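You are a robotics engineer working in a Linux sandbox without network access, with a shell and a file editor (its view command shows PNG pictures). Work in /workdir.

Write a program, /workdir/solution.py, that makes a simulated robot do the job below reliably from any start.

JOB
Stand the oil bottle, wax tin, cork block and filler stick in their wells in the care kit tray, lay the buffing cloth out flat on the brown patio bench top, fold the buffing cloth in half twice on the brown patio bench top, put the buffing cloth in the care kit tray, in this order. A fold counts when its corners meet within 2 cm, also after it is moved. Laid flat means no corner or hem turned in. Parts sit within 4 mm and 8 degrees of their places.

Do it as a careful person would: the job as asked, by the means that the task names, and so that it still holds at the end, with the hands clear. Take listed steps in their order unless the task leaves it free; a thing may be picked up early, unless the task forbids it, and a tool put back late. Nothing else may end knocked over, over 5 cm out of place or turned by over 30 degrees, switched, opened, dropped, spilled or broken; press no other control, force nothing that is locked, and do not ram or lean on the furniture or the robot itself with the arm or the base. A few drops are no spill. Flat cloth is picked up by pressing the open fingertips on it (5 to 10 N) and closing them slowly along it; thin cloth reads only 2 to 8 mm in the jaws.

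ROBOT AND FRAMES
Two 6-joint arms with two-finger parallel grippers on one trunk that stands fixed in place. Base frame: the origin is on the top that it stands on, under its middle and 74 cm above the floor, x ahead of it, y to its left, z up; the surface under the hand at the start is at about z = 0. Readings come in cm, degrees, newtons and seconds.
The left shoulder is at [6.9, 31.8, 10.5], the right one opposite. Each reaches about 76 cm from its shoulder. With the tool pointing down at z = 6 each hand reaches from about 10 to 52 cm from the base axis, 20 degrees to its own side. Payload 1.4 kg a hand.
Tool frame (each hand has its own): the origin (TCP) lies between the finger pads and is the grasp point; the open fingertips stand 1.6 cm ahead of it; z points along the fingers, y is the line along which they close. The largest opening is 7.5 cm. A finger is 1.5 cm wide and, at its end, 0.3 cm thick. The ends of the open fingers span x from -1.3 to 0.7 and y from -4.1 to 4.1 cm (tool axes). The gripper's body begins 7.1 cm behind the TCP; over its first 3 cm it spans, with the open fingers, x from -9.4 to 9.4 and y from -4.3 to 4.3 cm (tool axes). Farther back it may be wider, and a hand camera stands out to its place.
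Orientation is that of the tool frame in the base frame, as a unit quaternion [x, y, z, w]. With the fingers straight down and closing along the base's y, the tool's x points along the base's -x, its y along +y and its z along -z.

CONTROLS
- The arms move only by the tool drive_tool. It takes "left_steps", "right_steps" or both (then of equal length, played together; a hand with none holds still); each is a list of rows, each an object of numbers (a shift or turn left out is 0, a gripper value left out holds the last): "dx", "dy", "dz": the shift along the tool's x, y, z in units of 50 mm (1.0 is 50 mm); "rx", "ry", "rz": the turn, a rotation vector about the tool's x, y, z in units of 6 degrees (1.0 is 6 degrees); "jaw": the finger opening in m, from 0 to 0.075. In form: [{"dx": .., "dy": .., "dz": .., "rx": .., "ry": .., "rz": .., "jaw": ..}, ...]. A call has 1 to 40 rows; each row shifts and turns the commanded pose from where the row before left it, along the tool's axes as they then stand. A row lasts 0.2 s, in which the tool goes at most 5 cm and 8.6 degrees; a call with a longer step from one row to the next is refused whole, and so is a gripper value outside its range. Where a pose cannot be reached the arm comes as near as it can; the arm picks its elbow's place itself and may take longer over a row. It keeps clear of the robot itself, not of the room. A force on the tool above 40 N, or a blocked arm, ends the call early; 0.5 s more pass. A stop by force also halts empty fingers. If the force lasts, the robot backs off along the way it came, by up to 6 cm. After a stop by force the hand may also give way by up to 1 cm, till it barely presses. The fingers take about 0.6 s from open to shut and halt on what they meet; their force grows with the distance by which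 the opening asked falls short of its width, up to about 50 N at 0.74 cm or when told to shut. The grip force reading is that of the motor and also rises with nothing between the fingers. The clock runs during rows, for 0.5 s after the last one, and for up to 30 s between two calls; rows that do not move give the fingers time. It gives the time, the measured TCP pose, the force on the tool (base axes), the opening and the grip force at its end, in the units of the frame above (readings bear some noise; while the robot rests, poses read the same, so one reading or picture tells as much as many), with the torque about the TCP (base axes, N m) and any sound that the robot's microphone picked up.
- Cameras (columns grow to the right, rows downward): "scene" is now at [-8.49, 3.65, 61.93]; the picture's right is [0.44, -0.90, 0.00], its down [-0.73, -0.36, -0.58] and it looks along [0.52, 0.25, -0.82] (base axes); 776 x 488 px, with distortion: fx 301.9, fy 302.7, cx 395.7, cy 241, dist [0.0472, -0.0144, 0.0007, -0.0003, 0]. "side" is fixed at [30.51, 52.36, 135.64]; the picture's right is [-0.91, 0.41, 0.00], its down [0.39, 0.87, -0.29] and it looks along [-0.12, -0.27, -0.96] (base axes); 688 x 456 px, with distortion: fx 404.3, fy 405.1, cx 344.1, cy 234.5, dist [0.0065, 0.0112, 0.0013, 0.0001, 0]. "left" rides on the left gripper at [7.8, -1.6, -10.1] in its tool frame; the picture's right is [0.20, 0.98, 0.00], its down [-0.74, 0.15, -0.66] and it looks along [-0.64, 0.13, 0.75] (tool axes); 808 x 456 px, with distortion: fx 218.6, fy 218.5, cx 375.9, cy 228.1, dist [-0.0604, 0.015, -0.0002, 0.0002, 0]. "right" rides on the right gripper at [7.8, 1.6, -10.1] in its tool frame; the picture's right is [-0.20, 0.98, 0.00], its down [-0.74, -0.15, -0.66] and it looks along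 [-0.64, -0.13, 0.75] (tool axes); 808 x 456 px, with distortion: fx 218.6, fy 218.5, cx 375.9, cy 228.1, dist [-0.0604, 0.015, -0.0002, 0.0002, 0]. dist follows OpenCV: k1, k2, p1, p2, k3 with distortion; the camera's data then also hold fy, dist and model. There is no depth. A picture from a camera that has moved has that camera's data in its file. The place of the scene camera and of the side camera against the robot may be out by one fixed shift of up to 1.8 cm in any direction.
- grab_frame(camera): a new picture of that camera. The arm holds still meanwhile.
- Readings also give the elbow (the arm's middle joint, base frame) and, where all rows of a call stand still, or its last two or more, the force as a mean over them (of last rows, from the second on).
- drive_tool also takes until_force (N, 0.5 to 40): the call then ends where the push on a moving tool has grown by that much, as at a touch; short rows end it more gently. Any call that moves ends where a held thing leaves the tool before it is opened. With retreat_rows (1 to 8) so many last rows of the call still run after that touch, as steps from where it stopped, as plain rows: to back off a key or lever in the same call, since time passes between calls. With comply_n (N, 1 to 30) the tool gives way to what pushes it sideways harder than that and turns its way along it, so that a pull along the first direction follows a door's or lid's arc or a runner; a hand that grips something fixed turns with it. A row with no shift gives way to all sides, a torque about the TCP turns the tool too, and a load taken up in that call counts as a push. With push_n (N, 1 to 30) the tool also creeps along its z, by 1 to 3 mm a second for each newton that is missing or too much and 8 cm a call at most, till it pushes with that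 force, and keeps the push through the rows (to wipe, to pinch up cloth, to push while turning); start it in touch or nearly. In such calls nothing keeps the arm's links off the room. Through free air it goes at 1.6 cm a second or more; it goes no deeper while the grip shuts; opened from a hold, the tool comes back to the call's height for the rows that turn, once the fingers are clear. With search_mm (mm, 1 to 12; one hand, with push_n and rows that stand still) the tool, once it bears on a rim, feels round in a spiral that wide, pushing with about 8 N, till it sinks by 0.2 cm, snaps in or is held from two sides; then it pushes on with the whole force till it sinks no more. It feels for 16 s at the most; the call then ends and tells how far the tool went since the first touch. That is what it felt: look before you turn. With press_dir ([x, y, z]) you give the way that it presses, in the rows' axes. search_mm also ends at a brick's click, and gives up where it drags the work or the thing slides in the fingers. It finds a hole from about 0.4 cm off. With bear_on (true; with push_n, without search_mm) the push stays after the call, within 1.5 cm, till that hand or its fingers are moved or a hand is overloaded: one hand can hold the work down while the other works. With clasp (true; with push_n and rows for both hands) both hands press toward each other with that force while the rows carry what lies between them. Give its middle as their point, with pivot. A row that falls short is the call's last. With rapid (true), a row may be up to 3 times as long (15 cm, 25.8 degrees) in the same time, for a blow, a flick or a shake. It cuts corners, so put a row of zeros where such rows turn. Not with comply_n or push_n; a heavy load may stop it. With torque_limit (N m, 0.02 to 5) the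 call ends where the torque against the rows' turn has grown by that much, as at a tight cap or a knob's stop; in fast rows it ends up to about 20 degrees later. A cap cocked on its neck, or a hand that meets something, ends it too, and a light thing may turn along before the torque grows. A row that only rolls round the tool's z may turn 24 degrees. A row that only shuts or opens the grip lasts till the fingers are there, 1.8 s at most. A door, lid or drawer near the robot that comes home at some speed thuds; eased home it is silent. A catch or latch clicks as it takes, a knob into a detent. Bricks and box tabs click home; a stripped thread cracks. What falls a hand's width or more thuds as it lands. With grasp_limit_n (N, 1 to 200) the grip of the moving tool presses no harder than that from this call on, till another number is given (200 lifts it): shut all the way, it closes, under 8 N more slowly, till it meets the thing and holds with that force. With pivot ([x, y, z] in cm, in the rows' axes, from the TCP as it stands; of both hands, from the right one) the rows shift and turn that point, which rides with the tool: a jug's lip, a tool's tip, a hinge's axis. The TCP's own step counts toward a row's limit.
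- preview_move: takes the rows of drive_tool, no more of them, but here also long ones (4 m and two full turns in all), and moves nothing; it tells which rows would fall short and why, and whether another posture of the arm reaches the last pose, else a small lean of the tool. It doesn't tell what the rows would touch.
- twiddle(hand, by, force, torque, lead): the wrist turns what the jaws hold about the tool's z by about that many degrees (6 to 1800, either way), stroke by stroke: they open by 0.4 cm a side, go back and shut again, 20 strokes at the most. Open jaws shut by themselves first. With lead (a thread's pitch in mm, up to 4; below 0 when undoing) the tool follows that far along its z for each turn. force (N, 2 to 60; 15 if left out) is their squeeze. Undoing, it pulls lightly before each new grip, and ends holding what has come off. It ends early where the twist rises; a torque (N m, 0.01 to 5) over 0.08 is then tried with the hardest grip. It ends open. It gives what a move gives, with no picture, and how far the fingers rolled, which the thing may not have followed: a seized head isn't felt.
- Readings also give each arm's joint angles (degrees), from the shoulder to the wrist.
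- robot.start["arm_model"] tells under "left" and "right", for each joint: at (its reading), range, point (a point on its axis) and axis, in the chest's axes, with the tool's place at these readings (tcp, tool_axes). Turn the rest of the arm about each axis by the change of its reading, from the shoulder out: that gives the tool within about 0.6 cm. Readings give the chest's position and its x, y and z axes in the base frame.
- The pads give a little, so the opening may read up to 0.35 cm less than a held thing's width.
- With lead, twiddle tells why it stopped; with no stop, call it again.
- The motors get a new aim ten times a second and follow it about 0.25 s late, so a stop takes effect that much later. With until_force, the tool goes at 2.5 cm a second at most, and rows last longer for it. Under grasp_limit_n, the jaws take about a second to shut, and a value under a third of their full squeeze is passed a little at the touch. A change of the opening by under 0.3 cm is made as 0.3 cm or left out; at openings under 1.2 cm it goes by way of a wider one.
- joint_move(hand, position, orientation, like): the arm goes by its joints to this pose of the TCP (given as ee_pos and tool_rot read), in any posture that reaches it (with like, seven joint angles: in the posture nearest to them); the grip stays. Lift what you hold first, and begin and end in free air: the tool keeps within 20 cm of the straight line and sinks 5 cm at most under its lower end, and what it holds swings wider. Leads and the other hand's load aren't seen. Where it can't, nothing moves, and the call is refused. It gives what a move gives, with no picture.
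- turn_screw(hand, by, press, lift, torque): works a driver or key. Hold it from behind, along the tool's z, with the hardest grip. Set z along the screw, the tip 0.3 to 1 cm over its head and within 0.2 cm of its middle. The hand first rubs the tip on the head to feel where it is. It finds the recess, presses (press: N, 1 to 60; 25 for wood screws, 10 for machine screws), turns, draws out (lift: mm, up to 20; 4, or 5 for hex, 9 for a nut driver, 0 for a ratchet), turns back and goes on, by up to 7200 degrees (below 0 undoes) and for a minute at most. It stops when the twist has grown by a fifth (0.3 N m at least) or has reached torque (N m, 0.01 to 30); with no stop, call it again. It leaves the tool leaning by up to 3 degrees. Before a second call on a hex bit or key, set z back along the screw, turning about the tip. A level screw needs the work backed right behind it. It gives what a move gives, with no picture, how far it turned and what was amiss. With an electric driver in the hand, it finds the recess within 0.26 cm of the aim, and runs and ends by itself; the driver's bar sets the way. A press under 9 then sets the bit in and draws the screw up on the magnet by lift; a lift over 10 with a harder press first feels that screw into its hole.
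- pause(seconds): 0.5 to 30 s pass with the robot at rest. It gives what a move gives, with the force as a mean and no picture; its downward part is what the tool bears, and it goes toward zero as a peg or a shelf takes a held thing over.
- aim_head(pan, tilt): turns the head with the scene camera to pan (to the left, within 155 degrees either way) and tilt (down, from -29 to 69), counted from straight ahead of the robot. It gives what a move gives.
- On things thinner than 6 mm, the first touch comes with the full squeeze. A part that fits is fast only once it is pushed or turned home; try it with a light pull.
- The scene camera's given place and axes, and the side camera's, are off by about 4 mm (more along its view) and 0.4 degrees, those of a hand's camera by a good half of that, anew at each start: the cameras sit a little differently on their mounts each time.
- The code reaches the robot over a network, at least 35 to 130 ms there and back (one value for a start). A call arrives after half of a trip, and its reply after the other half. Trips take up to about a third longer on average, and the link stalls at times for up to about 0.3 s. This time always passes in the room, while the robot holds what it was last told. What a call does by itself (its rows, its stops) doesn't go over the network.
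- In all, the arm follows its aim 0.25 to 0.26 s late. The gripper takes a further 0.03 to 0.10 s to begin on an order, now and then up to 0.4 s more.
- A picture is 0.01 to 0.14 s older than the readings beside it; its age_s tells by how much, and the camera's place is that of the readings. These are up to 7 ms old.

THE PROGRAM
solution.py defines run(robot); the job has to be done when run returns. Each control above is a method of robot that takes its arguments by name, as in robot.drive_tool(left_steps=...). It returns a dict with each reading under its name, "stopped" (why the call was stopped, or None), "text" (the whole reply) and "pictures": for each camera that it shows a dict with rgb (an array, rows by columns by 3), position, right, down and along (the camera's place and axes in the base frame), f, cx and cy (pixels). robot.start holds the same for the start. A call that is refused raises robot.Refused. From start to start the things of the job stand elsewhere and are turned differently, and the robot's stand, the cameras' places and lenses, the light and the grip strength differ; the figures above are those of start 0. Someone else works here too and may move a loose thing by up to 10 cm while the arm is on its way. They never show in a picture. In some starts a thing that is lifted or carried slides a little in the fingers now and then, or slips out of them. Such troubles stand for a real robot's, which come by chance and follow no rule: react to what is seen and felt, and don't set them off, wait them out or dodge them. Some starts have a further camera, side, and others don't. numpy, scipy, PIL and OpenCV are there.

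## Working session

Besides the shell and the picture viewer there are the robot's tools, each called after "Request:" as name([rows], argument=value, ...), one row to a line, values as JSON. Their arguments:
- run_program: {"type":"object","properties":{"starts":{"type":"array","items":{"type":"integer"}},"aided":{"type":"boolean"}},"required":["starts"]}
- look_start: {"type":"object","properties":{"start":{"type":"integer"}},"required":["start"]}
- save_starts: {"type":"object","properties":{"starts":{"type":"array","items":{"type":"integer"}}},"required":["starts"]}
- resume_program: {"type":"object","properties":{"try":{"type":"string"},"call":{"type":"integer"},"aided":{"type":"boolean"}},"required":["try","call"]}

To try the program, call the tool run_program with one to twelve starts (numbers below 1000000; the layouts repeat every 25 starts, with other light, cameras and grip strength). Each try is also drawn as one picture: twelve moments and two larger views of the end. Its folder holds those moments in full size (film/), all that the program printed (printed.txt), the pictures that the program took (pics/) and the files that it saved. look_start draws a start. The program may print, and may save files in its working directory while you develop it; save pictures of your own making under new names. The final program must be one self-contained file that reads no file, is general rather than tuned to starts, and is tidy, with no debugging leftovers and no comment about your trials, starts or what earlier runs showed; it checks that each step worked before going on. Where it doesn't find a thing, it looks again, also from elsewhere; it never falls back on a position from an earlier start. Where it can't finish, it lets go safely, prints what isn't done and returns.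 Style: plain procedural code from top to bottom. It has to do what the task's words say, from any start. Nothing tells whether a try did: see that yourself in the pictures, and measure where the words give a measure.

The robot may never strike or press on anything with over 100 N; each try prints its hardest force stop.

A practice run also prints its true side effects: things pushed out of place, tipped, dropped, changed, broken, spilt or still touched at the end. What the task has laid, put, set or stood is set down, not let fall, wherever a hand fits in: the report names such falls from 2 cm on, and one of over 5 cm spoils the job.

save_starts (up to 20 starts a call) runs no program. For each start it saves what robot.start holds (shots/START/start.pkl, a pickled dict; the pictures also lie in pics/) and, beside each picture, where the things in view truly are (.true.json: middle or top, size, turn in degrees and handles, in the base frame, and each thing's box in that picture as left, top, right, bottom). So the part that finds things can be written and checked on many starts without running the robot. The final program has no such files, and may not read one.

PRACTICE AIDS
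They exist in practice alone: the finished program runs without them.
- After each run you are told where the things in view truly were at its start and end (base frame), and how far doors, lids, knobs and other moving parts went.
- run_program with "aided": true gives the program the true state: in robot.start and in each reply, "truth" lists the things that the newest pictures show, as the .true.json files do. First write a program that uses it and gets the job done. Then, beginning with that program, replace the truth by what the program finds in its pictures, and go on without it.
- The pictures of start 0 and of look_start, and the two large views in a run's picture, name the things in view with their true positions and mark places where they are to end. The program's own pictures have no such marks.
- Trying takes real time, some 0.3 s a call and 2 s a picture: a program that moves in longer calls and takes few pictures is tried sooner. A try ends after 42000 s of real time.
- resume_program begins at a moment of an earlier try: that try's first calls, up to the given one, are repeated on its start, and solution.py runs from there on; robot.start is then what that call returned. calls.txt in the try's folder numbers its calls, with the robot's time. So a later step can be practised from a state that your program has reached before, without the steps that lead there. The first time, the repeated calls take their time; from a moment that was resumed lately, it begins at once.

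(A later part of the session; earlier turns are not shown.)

```bash
cd /workdir/dev; ls src; wc -l src/*; cat src/7*.py
```

```text
00_head.py
10_geometry.py
20_hand.py
30_tray.py
40_motion.py
50_looking.py
60_part_sight.py
62_parts.py
64_stand.py
70_cloth.py
72_pinch.py
74_flatten.py
76_fold.py
78_flip.py
80_stow.py
90_run.py
    82 src/00_head.py
   247 src/10_geometry.py
    83 src/20_hand.py
   157 src/30_tray.py
   283 src/40_motion.py
   115 src/50_looking.py
   172 src/60_part_sight.py
    92 src/62_parts.py
   233 src/64_stand.py
   185 src/70_cloth.py
   170 src/72_pinch.py
   262 src/74_flatten.py
   126 src/76_fold.py
   221 src/78_flip.py
   122 src/80_stow.py
    45 src/90_run.py
  2595 total
# --------------------------------------------------------------------------- seeing the cloth


def yellowness(view):
    """Near 1 on the cloth, near 0 on wood and on white."""
    r, g, b = cv2.split(smooth(view, 0.7))
    return np.clip((g - b - 0.39 * (r - b)) / (g + b + 12) / 0.16, 0, 1) * (r > 0.9 * g)


def cloth_hue(view):
    """Like yellowness, but for close views, in which the cloth turns pale where it is seen at a slant."""
    r, g, b = cv2.split(smooth(view, 0.7))
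    hue, sure = (g - b) / (np.abs(r - b) + 6), yellowness(view) > 0.9
    return np.clip(1 + (hue - (np.median(hue[sure]) if sure.any() else 0.7)) / 0.24, 0, 1) * (g - b > 0.14 * (g + b))


def cloth_light(view, sigma):
    """The logarithm of the brightness in the cloth's own colours."""
    return np.log(smooth(view, sigma)[..., :2].sum(-1) + 10)


def cloth_shape(job, view, z=0.2, cell=0.2):
    """The largest yellow patch, the tin aside, mapped on the level z, or None. Its outline runs anticlockwise."""
    tin = PARTS[1]
    hide_part(view, tin, seat_pose(job, tin))
    ground = grid_points((-25, 75), (-75, 100), cell, z)
    yellow = sample(yellowness(view) * ~view.hidden, project(view, ground))
    on_pale_wood = inside(TRAY_HALF, (2, 0), place_points(invert(job.tray), ground), np.array([-3, -1.5]))
    mask = cv2.morphologyEx((yellow > np.where(on_pale_wood, 0.75, 0.5)).astype(np.uint8), cv2.MORPH_OPEN, np.ones((3, 3)))
    _, patches = cv2.connectedComponents(cv2.morphologyEx(mask, cv2.MORPH_CLOSE, np.ones((5, 5))))
    areas = np.bincount(patches.ravel(), ((yellow > 0.85) * (patches > 0)).ravel()) * cell ** 2
    if areas.max() < 30:
        return None
    contour = cv2.findContours((patches == areas.argmax()).astype(np.uint8), cv2.RETR_EXTERNAL, cv2.CHAIN_APPROX_NONE)[0][0]
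    mask = cv2.drawContours(np.zeros_like(mask), [contour], 0, 1, -1)
    points = ground[mask > 0][:, :2]
    return SimpleNamespace(outline=ground[contour[:, 0, 1], contour[:, 0, 0], :2], points=points, middle=points.mean(0),
                           cover=len(points) * (cell / CLOTH_SIDE) ** 2, cell=cell, origin=ground[0, 0, :2], level=z,
                           depth=cv2.distanceTransform(mask, cv2.DIST_L2, 5) * cell)


def depth_in(shape, points):
    """How far points lie inside the shape's outline."""
    return sample(shape.depth, ((points - shape.origin) / shape.cell)[..., ::-1])


def see_cloth(job):
    """Get the arms out of the way and look for the cloth: on the bench first, then to the sides."""
    park(job)
    shape = cloth_shape(job, look_towards(job, (36, -18)))
    if shape and shape.middle[1] < 25:
        return shape
    travel(job, {"left": rest_pose(job, "left", 0)})
    for place in ((10, 60), (30, 40), (30, -45)):
        shape = cloth_shape(job, look_towards(job, place))
        if shape:
            return shape
    raise Trouble("the cloth isn't in sight")


def bench_edge(job):
    """The x at which the reddish bench top ends ahead of the robot."""
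    park(job)
    view, ground = look_towards(job, (36, -18)), grid_points((45, 75), (-36, -6), 0.25)
    r, g, _ = cv2.split(smooth(view, 1.0))
    redness = np.median(sample(np.log((r + 3) / (g + 3)), project(view, ground)), axis=1)
    return ground[4 + np.argmax(redness[:-8] - redness[8:]), 0, 0]


def hem_pixels(view, yellow, points, normals, reach):
    """Which of these points of an outline have the cloth's edge within reach along their normals, and the edge's pixels."""
    pixels = project(view, points[:, None] + np.linspace(-reach, reach, 41)[:, None] * normals[:, None])
    on_cloth = sample(yellow, pixels) > 0.5
    found = visible(view, pixels).all(1) & on_cloth[:, :2].all(1) & ~on_cloth[:, -2:].any(1)
    return found, project(view, points + ((on_cloth.mean(1) - 0.5) * 2 * reach)[:, None] * normals)[found]


def aim_by_cloth(job, hand, shape):
    """Correct where the fingertips are reckoned to be, by the cloth's outline in the hand's picture."""
    job.errors[hand][6:9] -= job.aim[hand]
    job.aim[hand] = np.zeros(3)
    view, tip = look(job, hand), tip_of(tool(job, hand))
    reckoned, yellow, change = view.pose, cloth_hue(view), np.zeros(6)
    along = np.roll(shape.outline, -4, 0) - np.roll(shape.outline, 4, 0)
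    normals = np.c_[along[:, 1], -along[:, 0], np.zeros(len(along))] / (np.linalg.norm(along, axis=1)[:, None] + 1e-9)
    points = np.c_[shape.outline, np.full(len(along), shape.level)]
    near = np.flatnonzero(np.linalg.norm(points - tip, axis=1) < 27)[::4]
    for reach in (4.0, 2.4, 1.4, 1.0):
        found, pixels = hem_pixels(view, yellow, points[near], normals[near], reach)
        if found.sum() < 8:
            return
        seen, facing = points[near[found]], normals[near[found]]

        def misfit(change):
            view.pose = nudge(reckoned, change)
            off = ((on_plane(view, pixels, shape.level) - seen) * facing).sum(1)
            return np.r_[off / (0.15 + np.linalg.norm(seen - tip, axis=1) / 70), change / (0.6, 0.6, 0.5, 0.3, 0.3, 0.5)]

        change = least_squares(misfit, change, loss="soft_l1", max_nfev=15).x
        view.pose = nudge(reckoned, change)
    aim = at_height(compose(view.pose, compose(invert(reckoned), (tip, np.eye(3))))[0] - tip, 0)
    # More than this comes of folds that stand high, not of the arm.
    job.aim[hand] = aim * (norm(aim) < 2)
    job.errors[hand][6:9] += job.aim[hand]
    job.trace("aim", hand, job.aim[hand], change[2:], found.sum(), round(np.median(np.abs(misfit(change))), 1))


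def find_corner(job, hand, guess, outward):
    """Where a hand's camera sees a corner of the cloth whose two edges face these ways."""
    view, corner = look(job, hand), at_height(guess, 0.3)
    yellow = cloth_hue(view)
    for reach, (facing, sideways) in itertools.product((4.2, 1.2), (outward, outward[::-1])):
        points = corner - np.linspace(1, 6, 13)[:, None] * sideways
        found, pixels = hem_pixels(view, yellow, points, np.tile(facing, (len(points), 1)), reach)
        job.trace("    edge", found.sum(), end="")
        if found.sum() > 2:
            corner = corner + facing * np.median((on_plane(view, pixels, 0.3) - corner) @ facing)
    job.trace("  corner", hand, ((corner - guess) @ np.transpose(outward)).round(2))
    return at_height(corner, 0)


def lies_open(job, corner, out):
    """Whether the right hand's camera sees a sharp tip and no pleat at a corner of the cloth, which points this way."""
    view, patch = look(job, "right"), grid_points((-9, 4), (-8, 8), 0.1, 0.3)
    pixels = project(view, place_points((corner, rot_z(heading(out))), patch))
    yellow = sample(cloth_hue(view), pixels) > 0.5
    patches = ndimage.label(yellow)[0]
    cloth = patches == np.bincount(patches.ravel(), yellow.ravel()).argmax()
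    depths, inner = patch[cloth, 0], ndimage.binary_erosion(cloth, iterations=2) & visible(view, pixels)
    missing = (0.01 * np.sum(depths > depths[-10:].min() - 1.25) - 2.25) / 3
    light = sample(cloth_light(view, 1.0), pixels) * inner
    pleat = np.sort((ndimage.black_tophat(light, 7) * inner).ravel())[-15]
    job.trace("  tip", corner.round(), round(missing, 2), round(pleat, 2))
    job.hook("tip")
    return max(missing, 5.8 * pleat) < job.blunt_tip


def cloth_reach(job, hand, line):
    """How far the cloth reaches to the left and to the right of a line through the fingertips, by the hand's camera."""
    view, frame = look(job, hand), (at_height(tip_of(tool(job, hand)), 0.2), rot_z(line))
    band, yellow = grid_points((0, 4), (8, 23), 0.1) * (1 if hand == "left" else -1, 1, 1), cloth_hue(view)
    halves = [sample(yellow, project(view, place_points(frame, band * (1, side, 1)))) > 0.5 for side in (1, -1)]
    return [8 + 0.1 * np.median(np.cumprod(rows | np.roll(rows, -6, 1) & (np.arange(rows.shape[1]) < 140), 1).sum(1)) for rows in halves]


def sharp_corners(rim, most=125):
    """Indices of the points where an outline turns a corner of at most so many degrees."""
    ahead, behind = np.roll(rim, -18, 0) - rim, np.roll(rim, 18, 0) - rim
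    angles = np.degrees(np.arctan2(ahead[:, 0] * behind[:, 1] - ahead[:, 1] * behind[:, 0], (ahead * behind).sum(1))) % 360
    angles += np.arange(len(angles)) * 1e-6
    least = np.min([np.roll(angles, shift) for shift in range(-15, 16)], axis=0)
    return np.flatnonzero((angles == least) & (angles < most))


def stretches(rim, corners, first, way):
    """Stretches of an outline from one of its corners, one way round: where each ends, how far it bows, and if at a corner."""
    order = (first + way * np.arange(len(rim) // 2)) % len(rim)
    points = rim[order] - rim[first]
    lengths = np.linalg.norm(points, axis=1) + 1e-9
    inward = way * np.tril(points[:, None, 0] * points[:, 1] - points[:, None, 1] * points[:, 0]) / lengths[:, None]
    bows = np.maximum(-inward, inward / 2).max(1)
    ends = {*np.flatnonzero(np.isin(order, corners)), *(np.argmax(lengths > length) for length in (21, 24.5, 28, 31.5))}
    return [(rim[order[end]], bows[end], order[end] in corners) for end in ends if 19 < lengths[end] < CLOTH_SIDE + 3]


def four_sides(shape):
    """The quadrilateral that fits a shape: its corners, anticlockwise from the far left, the sides that follow them,
    how much cloth is missing at each corner, and how far the far side is shifted to the left against the near one."""
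    centre, size, angle = cv2.minAreaRect(shape.outline.astype(np.float32))
    corners = cv2.boxPoints((centre, size, angle)).astype(float)
    turn = wrap(angle, 90)
    corners = corners[np.argsort([(heading(corner - centre) - turn) % 360 for corner in corners])]
    for band in (4.0, 2.0, 1.2):
        lines = []
        for a, b in zip(corners, np.roll(corners, -1, 0)):
            along, out = (shape.outline - a) @ unit(b - a) / norm(b - a), (shape.outline - a) @ direction(heading(b - a) - 90)
            points = shape.outline[(np.abs(along - 0.5) < 0.42) & (np.abs(out) < band)]
            dx, dy, x, y = cv2.fitLine(np.r_[points, [a, b]].astype(np.float32), cv2.DIST_L1, 0, 0.01, 0.01).ravel()
            lines.append((-dy, dx, dy * x - dx * y))
        crossings = np.cross(np.roll(lines, 1, 0), lines)
        corners = crossings[:, :2] / crossings[:, 2:]
    tips = np.array([shape.outline[np.argsort(shape.outline @ unit(shape.middle - corner))[:3]].mean(0) for corner in corners])
    return SimpleNamespace(corners=corners, sides=np.linalg.norm(np.roll(corners, -1, 0) - corners, axis=1),
                           gaps=np.linalg.norm(shape.points - corners[:, None], axis=-1).min(1),
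                           shear=(norm(tips[0] - tips[2]) - norm(tips[1] - tips[3])) / math.sqrt(2))
# --------------------------------------------------------------------------- pinching the cloth


def pinch_pose(job, hand, point, yaw):
    """The most upright clear pose, short of a straight arm, with level fingertips on a point and the tool turned to a heading."""
    level, options = float(ground_level(job, at_height(point, 0))), []
    for pitch in range(-36, 41, 4):
        poses = [tip_pose(at_height(point, level + z), attitude(yaw, pitch)) for z in (0, 4)]
        joints = [joints_for(job, hand, pose, 6) for pose in poses]
        if all(q is not None for q in joints):
            options.append((abs(pitch - 1) + max(0, STRETCHED - joints[0][2]), poses))
    return next((poses[0] for _, poses in sorted(options, key=lambda option: option[0])
                 if clearance(job, hand, poses, 5).min() > 1.5), None)


def pinch_near(job, hand, shape, target, yaw, margin, skews):
    """The cost and pose of the best pinch near a point of the outline, with both fingertips well on the cloth.

    skews gives the cost of each turn of the tool away from the heading yaw.
    """
    points = shape.points[np.linalg.norm(shape.points - target, axis=1) < 8]
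    options = []
    for skew, cost in skews.items():
        across = direction(yaw + skew + 90) * PINCH_OPENING / 2
        fits = np.min([depth_in(shape, points + side * across) for side in (-1, 0, 1)], axis=0) > margin
        if fits.any():
            point = points[np.argmin(np.linalg.norm(points - target, axis=1) + 100 * ~fits)]
            pose = pinch_pose(job, hand, point, yaw + skew)
            if pose:
                failures = sum(norm(point - spot) < 2.5 for spot in job.failed_spots)
                options.append((cost + norm(point - target) + 5 * (1 + pose[1][2, 2]) + 4 * failures, pose))
    return min(options, key=lambda option: option[0], default=(math.inf, None))


def yaw_of(pose):
    return wrap(heading(pose[1][:, 1]) - 90)


def bear_down(job, spots, forces, heights=(), shares=(0.6, 1)):
    """Bring the fingertips down at these poses through these heights and press with growing shares of these forces."""
    follow(job, {hand: [must_reach(job, hand, above(pose, z)) for z in (*heights, *[0.1] * len(shares))] for hand, pose in spots.items()},
           forces={hand: np.r_[np.zeros(len(heights)), shares] * forces[hand] for hand in spots})


def press(job, spots, forces):
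    """Settle just over these poses, then put the fingertips down and press with these forces."""
    come_to(job, {hand: above(pose, 1.6) for hand, pose in spots.items()})
    bear_down(job, spots, forces, (1.2, 0.7, 0.3, 0.1), (0.2, 0.5, 0.8, 1))


def ease_off(job, spots, force):
    """Take the weight off pressed fingertips bit by bit before they rise, so that they don't drag the cloth along."""
    heights, shares = (0.1, 0.1, 0.1, 0.1, 0.5, 1.2, 2.2, 3.2, 4, 4), np.r_[0.7, 0.45, 0.2, np.zeros(7)]
    follow(job, {hand: [must_reach(job, hand, above(pose, z)) for z in heights] for hand, pose in spots.items()},
           forces=dict.fromkeys(spots, shares * force))


def shut_along(job, spots, force, opening, pressed=True):
    """Close the pressed fingertips slowly to an opening; should a call be stopped, press again and go on."""
    for _ in range(8):
        try:
            if not pressed:
                bear_down(job, spots, dict.fromkeys(spots, force))
            steps = 1 + int(max(width(job, hand) - opening for hand in spots) / 0.45)
            return set_jaws(job, {hand: np.linspace(width(job, hand), opening, steps + 1)[1:] if opening else [0] * 3
                                  for hand in spots}, grasp_limit_n=200)
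        except Trouble:
            pressed = False


def pinch(job, spots, force=7.0, gathered=1.3):
    """Press the open fingertips on the cloth at these poses and close them along it, easing off for the last squeeze."""
< truncated lines 291-722 >
...ome out askew")
    return shape


def fold_once(job, shape):
    """Fold the flat cloth by the middles of its side hems; the fold ends up towards the robot."""
    for _ in range(4):
        left, right, angle = facing_side(shape, 90)
        line = angle - 180
        spots = {"left": pinch_pose(job, "left", left + 1.6 * direction(line), line),
                 "right": pinch_pose(job, "right", right - 1.6 * direction(line), angle)}
        if all(spots.values()):
            break
        way = np.array([job.edge - 24, left_lane(job) - 15]) - shape.middle
        slide(job, shape.middle, shape.middle + way + unit(way), -wrap(angle, 90),
              {hand: 9 * unit(way) + side * 9 * direction(angle) for hand, side in zip(HANDS, (1, -1))}, 0, 4.0)
        shape = see_cloth(job)
        job.hook("moved", shape)
    else:
        raise Trouble("the cloth is out of reach")
    spots = centre_on(job, shape, spots, line, RIDGE_OPENING)
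    pinch(job, spots)
    drape(job, spots, line)
    return see_fold(job, CLOTH_SIDE + 0.7)


def slide(job, start, goal, turn, touches, opening, force):
    """Press fingertips on the cloth at these offsets from a point, and slide that to a goal with a turn.

    The hands draw apart a little on the way, which keeps the cloth taut.
    """
    def pose(hand, yaw, pitch, share, z=0.1):
        point = start + share * (goal - start) + rot_z(share * turn)[:2, :2] @ touches[hand] * (1 + 0.1 * share ** 0.7)
        axes = attitude(yaw + (share - 0.5) * turn)
        return nearest_pose(job, hand, at_height(point, z), rot(-pitch * rot_z(bearing(hand, point))[:, 1]) @ axes)

    def options(hand):
        for offset, pitch in itertools.product(range(-60, 61, 30), (0, 20)):
            yaw = bearing(hand, tip_of(pose(hand, 0, 0, 0.5))) + offset
            poses = [pose(hand, yaw, pitch, share) for share in (0, 0.5, 1)]
            twist = max(abs(wrap(yaw_of(p) - yaw - share * turn)) for p, share in zip(poses, (-0.5, 0, 0.5)))
            merit = min(3, clearance(job, hand, poses, opening + 1).min()) - twist / 8 - pitch / 60 - abs(offset) / 600
            yield SimpleNamespace(hand=hand, merit=merit, stance=(hand, yaw, pitch), joints=[must_reach(job, hand, p) for p in poses])

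    def merit(choice):
        return sum(option.merit for option in choice) + min(
            4, *(arm_gap(job, {**job.q, **{option.hand: option.joints[k] for option in choice}}) for k in range(3)))

    stances = {option.hand: option.stance for option in max(itertools.product(*map(options, touches)), key=merit)}
    shares = eased(max(3, norm(goal - start) + 0.22 * abs(turn)) / 1.5 + 1)
    travel(job, {hand: pose(*stance, 0, 3.5) for hand, stance in stances.items()}, dict.fromkeys(stances, opening))
    press(job, {hand: pose(*stance, 0) for hand, stance in stances.items()}, dict.fromkeys(stances, force))
    follow(job, {hand: [must_reach(job, hand, pose(*stance, share)) for share in shares] for hand, stance in stances.items()},
           forces=dict.fromkeys(stances, [force] * len(shares)))
    carry(job, {hand: [tip_of(tool(job, hand)) + 6 * UP] for hand in stances}, step=2)
# --------------------------------------------------------------------------- the second fold


def turn_strip(job, shape):
    """Slide the halved cloth round till it lies lengthwise between the arms, with its fold to the left."""
    fold, hems, angle = facing_side(shape, 180)
    for _ in range(5):
        middle, turn = (fold + hems) / 2, wrap(89 - angle)
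        # The far end may hang over the bench's edge, where it doesn't show.
        middle[0] += max(0, CLOTH_SIDE + 0.4 - np.sort(four_sides(shape).sides)[2:].mean()) / 2
        if abs(turn) < 6 and np.all(np.abs(STRIP_PLACE - middle) < (1.6, 2.2)):
            return shape
        slack = (0.6 if abs(turn) > 20 else 1.5) * unit(STRIP_PLACE - middle)
        slide(job, middle, STRIP_PLACE + slack, turn + np.clip(turn, -3, 3),
              {hand: 3 * direction(angle) + 12 * direction(angle + side) for hand, side in zip(HANDS, (-90, 90))}, 0, 5.0)
        shape = see_fold(job, CLOTH_SIDE + 0.7, 3.0, 4.0)
        fold, hems, angle = facing_side(shape, 115)
    raise Trouble("the halved cloth doesn't turn as it should")


def strip_layout(shape):
    """The turned strip's axes, and its corners at the fold and at the open side, the nearer one first."""
    angle, corners = facing_side(shape, 90)[2], np.c_[four_sides(shape).corners, np.zeros(4)]
    along, across, _ = rot_z(angle - 90).T
    closed, open_ = ([corners[np.argmax(corners @ (end + side))] - 0.25 * (end + side) for end in (-along, along)]
                     for side in (across, -across))
    closed, open_ = ((near, near + CLOTH_SIDE * unit(far - near)) for near, far in (closed, open_))
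    return SimpleNamespace(angle=angle, along=along, across=across, closed=closed, open=open_)


def side_pose(job, hand, wanted, tip, opening=SIDE_OPENING):
    """A hand on its side, as near as it gets to the wanted axes, with its lower fingertip at a point."""
    axes = wanted
    for _ in range(2):
        position, axes = nearest_pose(job, hand, tip + (opening / 2 + 0.3) * axes[:, 1] * np.sign(axes[2, 1]), wanted, job.q[hand])
    return position, axes


def lower_tip(job, hand):
    pose = tool(job, hand)
    return tip_of(pose) - (width(job, hand) / 2 + 0.3) * pose[1][:, 1] * np.sign(pose[1][2, 1])


def clamp(job, hand, axes, tip, shift):
    """Shut a hand that lies on its side, while its lower fingertip goes from a point by a shift."""
    shares = np.linspace(0, 1, 9)[1:]
    follow(job, {hand: [must_reach(job, hand, side_pose(job, hand, axes, tip + share * shift, SIDE_OPENING * (1 - share)))
                        for share in shares]},
           {hand: np.maximum(SIDE_OPENING * (1.125 - shares), 1.3)})
    set_jaws(job, {hand: [0]}, grasp_limit_n=200)


def find_arch(job, strip, guess):
    """Where the open side's hems stand off the bench, and how high, as the right hand sees it with its lower fingertip down."""
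    view, tip = look(job, "right"), lower_tip(job, "right")
    yellow, offsets, steps = cloth_hue(view), np.arange(-4, 4.5, 0.1), np.arange(0, 4, 0.04)

    def distances(start, way):
        hits = sample(yellow, project(view, start + offsets[:, None, None] * strip.along + steps[:-1, None] * way)) > 0.5
        return steps[np.argmax(np.c_[hits, np.ones(len(offsets))], axis=1)]

    hem = tip + (0.6 + np.percentile(distances(tip + 0.6 * strip.across, strip.across)[15:-15], 30)) * strip.across
    heights = ndimage.white_tophat(distances(hem - 0.6 * UP, UP), 35, mode="nearest")
    heights = ndimage.uniform_filter1d(np.minimum(heights, 0.7), 17) * (np.abs(offsets - (guess - tip) @ strip.along) < 2)
    return hem + offsets[heights.argmax()] * strip.along, heights.max()


def take_open_corner(job, shape, strip):
    """Take both layers of the near open corner by their faces; gives how far the cloth's end stands out from the fingers.

    The left hand gathers them into an arch, under which the right hand slips its lower finger; sliding that
    towards the corner takes out the slack.
    """
    def arch_pose(corner):
        poses = [tip_pose(corner + 7 * along + 2.8 * across, attitude(strip.angle - 180, pitch)) for pitch in (38, 40, 42, 44)]
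        return next((pose for pose in poses if joints_for(job, "left", above(pose, 4.5), -8) is not None), poses[-1])

    def finger_at(tip):
        return side_pose(job, "right", axes, tip)

    def overhang():
        return (lower_tip(job, "right") - find_corner(job, "right", corner, (-along, -across))) @ along

    along, across, corner = strip.along, strip.across, strip.open[0]
    hem, inward, axes = corner + 6.6 * along, across - 0.4 * along, rot(66 * along) @ attitude(strip.angle - 90) @ rot_y(-2)
    travel(job, {"left": above(arch_pose(corner), 3), "right": finger_at(hem - 4 * across + 4 * UP)},
           {"left": ARCH_OPENING, "right": SIDE_OPENING})
    note(job, job.robot.pause(seconds=0.5))
    aim_by_cloth(job, "right", shape)
    corner = corner + (find_corner(job, "left", corner, (-across, -along)) - corner) @ along * along
    come_to(job, {"right": finger_at(hem - 3 * across + UP)})
    glide(job, {"right": [finger_at(hem - 2.4 * across - UP)]}, 0.6)
    for attempt in range(4):
        spots, opening = {"left": arch_pose(corner + attempt * (0.15 * along - 0.3 * across))}, ARCH_OPENING + 0.3 * attempt
        press(job, spots, {"left": LAYERS_FORCE})
        set_jaws(job, {"left": [opening - 1.8]}, grasp_limit_n=200)
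        mouth, height = find_arch(job, strip, hem + 0.4 * along)
        job.trace("  arch", ((mouth - hem) @ np.c_[along, across, UP]).round(2), round(height, 2))
        job.hook("open")
        if height > 0.35:
            break
        set_jaws(job, {"left": [opening - 1, opening, opening + 0.3]})
        ease_off(job, spots, LAYERS_FORCE)
    else:
        raise Trouble("the open side doesn't come off the bench")
    mouth = at_height(mouth - 0.2 * along, mouth[2] - 0.3)
    for depth in (-1.4, -0.8, -0.3):
        come_to(job, {"right": finger_at(mouth + depth * inward)})
    glide(job, {"right": [finger_at(mouth + 1.6 * inward + 0.15 * UP)]}, 0.4)
    job.hook("in")
    ease_off(job, spots, LAYERS_FORCE)
    deep = mouth + 2.2 * inward + 0.3 * UP
    glide(job, {"right": [finger_at(deep)]}, 0.5)
    excess = min(overhang() - 2.3, deep[0] - 24.5)
    job.trace("  excess", round(excess, 2))
    deep = deep - excess * along
    glide(job, {"right": [finger_at(deep)]}, 0.5)
    job.hook("deep")
    beyond = overhang() - lower_tip(job, "right") @ along
    clamp(job, "right", axes, deep, 1.2 * UP + across)
    beyond += lower_tip(job, "right") @ along
    job.trace("  overhang", round(beyond, 2))
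    job.hook("shut")
    if width(job, "right") < 0.19:
        raise Trouble("the fingers don't get hold of both layers")
    return beyond


def scoop(job, pose, inward):
    """Press the left fingertips down, one on the cloth and one beside it; the first stays put while the other sweeps the edge up to it."""
    opening, shares = width(job, "left"), np.r_[np.linspace(0, 1, 5), 1]
    press(job, {"left": pose}, {"left": SCOOP_FORCE})
    follow(job, {"left": [must_reach(job, "left", (pose[0] + 0.1 * UP + share * opening / 2 * inward, pose[1])) for share in shares[1:]]},
           {"left": opening * (1 - shares[:-1])}, {"left": [SCOOP_FORCE] * 5}, grasp_limit_n=200)


def take_closed_corner(job, strip):
    """Scoop up the strip's near end with the left hand, next to the fold."""
    def spot(corner, opening):
        return tip_pose(corner + (opening / 2 - 0.6) * strip.along - strip.across, rot(-5 * strip.across) @ attitude(strip.angle - 180, 16))

    corner = strip.closed[0]
    for opening in (3.9, 4.2, 4.5, 4.8):
        follow(job, joint_paths(job, {"left": [nudge(spot(corner, opening), (*(3.5 * UP - 3 * strip.across), 0, 0, 0))]}),
               {"left": opening})
        note(job, job.robot.pause(seconds=0.5))
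        corner = find_corner(job, "left", corner, (strip.across, -strip.along))
        scoop(job, spot(corner, opening), strip.along)
        job.hook("lshut")
        if holds_cloth(job, "left"):
            return
        let_go(job, ["left"], 1.5, 4)
    raise Trouble("the fingers don't get hold of the halved cloth's end")


def wrist_pose(job, hand, tip, wrist):
    """The pose with the fingertips at a point and the wrist's three joints at these angles."""
    arm = least_squares(lambda arm: tip_of(true_pose(job, hand, np.r_[arm, wrist])) - tip, job.q[hand][:3]).x
    return true_pose(job, hand, np.r_[arm, wrist])


def turn_over(job, strip, overhang):
    """Carry the strip's near end over in an arc, turning the right hand with it, and lay its corners on the far ones.

    The first steep lift draws the far end in, within the left hand's reach; that hand swings its camera clear of the bottle.
    """
    along, across = strip.along, strip.across
    first, wrist = {hand: tip_of(tool(job, hand)) for hand in HANDS}, job.q["right"][3:].copy()
    corners = {"left": strip.closed[1] - 4 * along, "right": strip.open[1] - 4 * along}
    offsets = {"left": -3 * along - 1.2 * across, "right": 3.4 * across - overhang * along}

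    def move(stops):
        routes = {hand: [] for hand in HANDS}
        for way, z, turned in stops:
            way = max(way, (27.5 - first["right"][0]) / 27)
            left, right = (at_height(first[hand] + way * (corners[hand] + offsets[hand] - first[hand]), z) for hand in HANDS)
            axes = attitude(strip.angle - 180 - 33 * min(1, 1.2 * way), 16 * (1 - way))
            routes["left"].append(nearest_pose(job, "left", left - 0.5 * way ** 8 * UP, axes, job.q["left"]))
            routes["right"].append(wrist_pose(job, "right", right, wrist + turned * (np.array([-4, 45 + 48 * (1 - turned), -116]) - wrist)))
        paths = joint_paths(job, routes, 2)
        follow(job, paths)
        for hand in HANDS:
            learn_drift(job, hand, paths[hand][-1], 0.5)
        job.hook("arc")
        if min(width(job, hand) for hand in HANDS) < 0.08:
            raise Trouble("the cloth has slipped out of the fingers")

    for stops in (((0.05, 4.5, 0.08), (0.06, 9.2, 0.29), (0.08, 12.5, 0.38), (0.4, 11.3, 0.62)), ((0.65, 9.4, 0.8), (0.88, 6.4, 0.95))):
        move(stops)
        shift = find_corner(job, "left", corners["left"], (along, across)) - corners["left"]
        corners = {"left": corners["left"] + shift, "right": find_corner(job, "right", corners["right"] + shift, (along, -across))}
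    move([(1, 1.7, 1)])
    # The left hand's fingers sweep their corner out flat while the right hand still holds the cloth.
    set_jaws(job, {"left": [1.6]})
    tip = tip_of(tool(job, "left"))
    carry(job, {"left": [tip + 4 * along + 0.5 * across, tip + 5 * along + across + 3 * UP]}, step=1)
    carry(job, {"left": [tip + 2 * along + across + 9 * UP]}, step=2)
    job.hook("swept")
    set_jaws(job, {"right": [1.4]})
    tip = tip_of(tool(job, "right"))
    follow(job, joint_paths(job, {"right": [wrist_pose(job, "right", tip - back * across + rise * UP, job.q["right"][3:])
                                            for back, rise in ((3.5, 1), (6, 6))]}, 1))
    job.hook("end")
    park(job, ["right"])
    # Should the cloth cling to a finger, it comes off over the bench.
    travel(job, {"left": easy_pose(job, "left", (38, left_lane(job) - 8, 22))}, {"left": 7.5})


def fold_again(job, shape):
    """Lay the halved cloth's one end on the other; the new fold ends up towards the robot."""
    shape = turn_strip(job, shape)
    strip, job.berth = strip_layout(shape), CLOSE_BERTH
    try:
        overhang = take_open_corner(job, shape, strip)
        take_closed_corner(job, strip)
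        turn_over(job, strip, overhang)
    finally:
        job.berth = BERTH
    return see_fold(job, FOLDED_SIDE, 3.0, 2.5)
```

```bash
cd /workdir/dev; cat src/9*.py; cat src/5*.py
```

```text
# --------------------------------------------------------------------------- the job


def do_cloth(job):
    """Lay the cloth flat, fold it twice and stow it; where that goes wrong, it is begun again from the flat cloth."""
    job.edge = bench_edge(job)
    for _ in range(8):
        job.undone = list(CLOTH_STEPS)
        shape = lay_flat(job)
        try:
            job.undone.pop(0)
            fold_again(job, fold_once(job, shape))
            job.undone.pop(0)
            return stow(job)
        except Trouble as trouble:
            job.trace("TROUBLE", trouble)
            problem = trouble
            put_cloth_down(job)
    raise Trouble(problem)


def do_parts(job, later_steps):
    """See to it that each part stands in its well."""
    job.undone = [f"stand the {part.name} in its well" for part in PARTS] + list(later_steps)
    for part in PARTS:
        stand_in_well(job, part)
        job.undone.pop(0)


def run(robot):
    job = begin(robot)
    try:
        rise_clear(job)
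        calibrate(job)
        do_parts(job, CLOTH_STEPS)
        job.on_cloth = True
        do_cloth(job)
        job.on_cloth = False
        do_parts(job, ())
    except Trouble as trouble:
        print(f"Stopped: {trouble}. Not done: {'; '.join(job.undone)}.")
        with contextlib.suppress(Trouble):
            if job.on_cloth:
                put_cloth_down(job)
            park(job)
# --------------------------------------------------------------------------- looking and calibrating


def look(job, camera):
    """A new picture, with its camera's pose corrected by the calibration."""
    view = make_view(job.robot.grab_frame(camera=camera)["pictures"][camera])
    if camera in HANDS:
        q = inverse(camera, compose(view.given, invert(job.mount[camera])))
        view.q = job.q[camera] = job.q[camera] if q is None else q
        view.pose = camera_pose(job, camera, view.q)
        hide_hand(view, job.mount[camera], width(job, camera))
    else:
        view.pose = view.given[0] + job.scene_error[:3], view.given[1] @ rot(job.scene_error[3:])
    return view


def look_towards(job, point):
    """A picture of the scene camera with the head turned to a point."""
    offset = at_height(point, 0) - job.head
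    aim = np.array([heading(offset), min(65.0, math.degrees(math.atan2(-offset[2], norm(offset[:2]))))])
    if norm(aim - job.reading["head pan, tilt"]) > 4:
        note(job, job.robot.aim_head(pan=float(aim[0]), tilt=float(aim[1])))
    return look(job, "scene")


def calibrate_scene(job, view):
    """Correct the scene camera's pose by a view of it that has been fitted to the tray."""
    job.scene_error = np.r_[view.pose[0] - view.given[0], rotvec(view.given[1].T @ view.pose[1])]


def calibrate_arm(job, hand, match=None):
    """Fit the arm's errors to all its camera's sightings of the tray, this match being the newest."""
    if match:
        keep = slice(None, None, 1 + len(match.points) // 70)
        lens = SimpleNamespace(focal=match.view.focal, centre=match.view.centre, dist=match.view.dist)
        job.sightings[hand].append((lens, match.view.q, place_points(job.tray, match.points[keep]),
                                    match.pixels[keep], match.across[keep]))
    home = np.array([0.0, 26.0, -16.0, -10.0, 0.0, 0.0])

    def misfit(errors):
        drift = true_pose(job, hand, home, errors)[0] - forward(hand, home)[0]
        return np.concatenate([errors / ERROR_SPREAD, drift / job.drift_spread] + [
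            ((project(lens, points, camera_pose(job, hand, q, errors)) - pixels) * across).sum(1) / 1.2
            for lens, q, points, pixels, across in job.sightings[hand]])

    job.errors[hand] = least_squares(misfit, job.errors[hand], loss="soft_l1", f_scale=2, max_nfev=12).x
    return true_pose(job, hand, home)[0] - forward(hand, home)[0]


def sight_tray(job, hand):
    """Take a picture with a hand's camera and, if it shows the tray well, learn from it."""
    view = look(job, hand)
    expected = view.pose
    if not job.sightings[hand]:
        aim_at_rack(view, job.tray, 45, range(-9, 10, 3))
    match = fit_to_tray(view, job.tray)
    if match and len(match.points) > 150:
        calibrate_arm(job, hand, match)
    else:
        view.pose, match = expected, None
    return view, match


def calibrate(job):
    """Find the tray, and learn from views of it how far the arms' and cameras' readings are out."""
    for point in ((38, 8), (35, -25), (30, 40), (38, 8)):
        view = look_towards(job, point)
        job.tray = spot_tray(view)
        if job.tray:
            break
    else:
        raise Trouble("the tray isn't in sight")
    for hand in HANDS:
        for offset, pitch, side, roll in CALIBRATION_VIEWS[hand]:
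            point = job.tray[0] + offset
            pose = point, rot_z(bearing(hand, point)) @ rot_y(-pitch) @ rot_x(side) @ rot_z(roll) @ DOWN
            if reachable(job, hand, pose):
                travel(job, {hand: pose})
                note(job, job.robot.pause(seconds=0.5))
                sight_tray(job, hand)
        park(job, [hand])
        if len(job.sightings[hand]) < 3:
            raise Trouble(f"the {hand} hand's camera doesn't find the tray")
        if hand == "left":
            shift = at_height(calibrate_arm(job, hand), 0)
            job.tray, job.drift_spread = (job.tray[0] - shift, job.tray[1]), 0.25
            job.sightings[hand] = [(lens, q, points - shift, *rest) for lens, q, points, *rest in job.sightings[hand]]
            job.errors[hand][6:9] -= shift
            view.pose = view.pose[0] - shift, view.pose[1]
            fit_to_tray(view, job.tray, (0.4, 0.5), (4, 3, 2))
            calibrate_scene(job, view)


def begin(robot):
    """The job's state, as the start gives it."""
    start = robot.start
    job = SimpleNamespace(
        robot=robot, q={}, command={hand: read_pose(start, hand) for hand in HANDS}, tray=None, places={}, failed_spots=[],
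        head=np.array(start["pictures"]["scene"]["position"], float), scene_error=np.zeros(6), drift_spread=3.0,
        errors={hand: np.zeros(15) for hand in HANDS}, sightings={hand: [] for hand in HANDS},
        aim=dict.fromkeys(HANDS, np.zeros(3)), on_cloth=False, berth=BERTH, next_hem=-90, blunt_tip=BLUNT_TIP,
        undone=["the whole job"], load=dict.fromkeys(HANDS, np.zeros((0, 3))),
        mount={hand: compose(invert(read_pose(start, hand)), given_pose(start["pictures"][hand])) for hand in HANDS})
    note(job, start)
    return job


def rise_clear(job):
    """Take both hands straight up, then to their rests."""
    routes = {}
    for hand in HANDS:
        position, axes = tool(job, hand)
        routes[hand] = [within_reach(job, hand, (position + rise * UP, axes)) for rise in (2, 5, 8, 12)]
    glide(job, routes)
    follow(job, joint_paths(job, {hand: [rest_pose(job, hand)] for hand in HANDS}))
```

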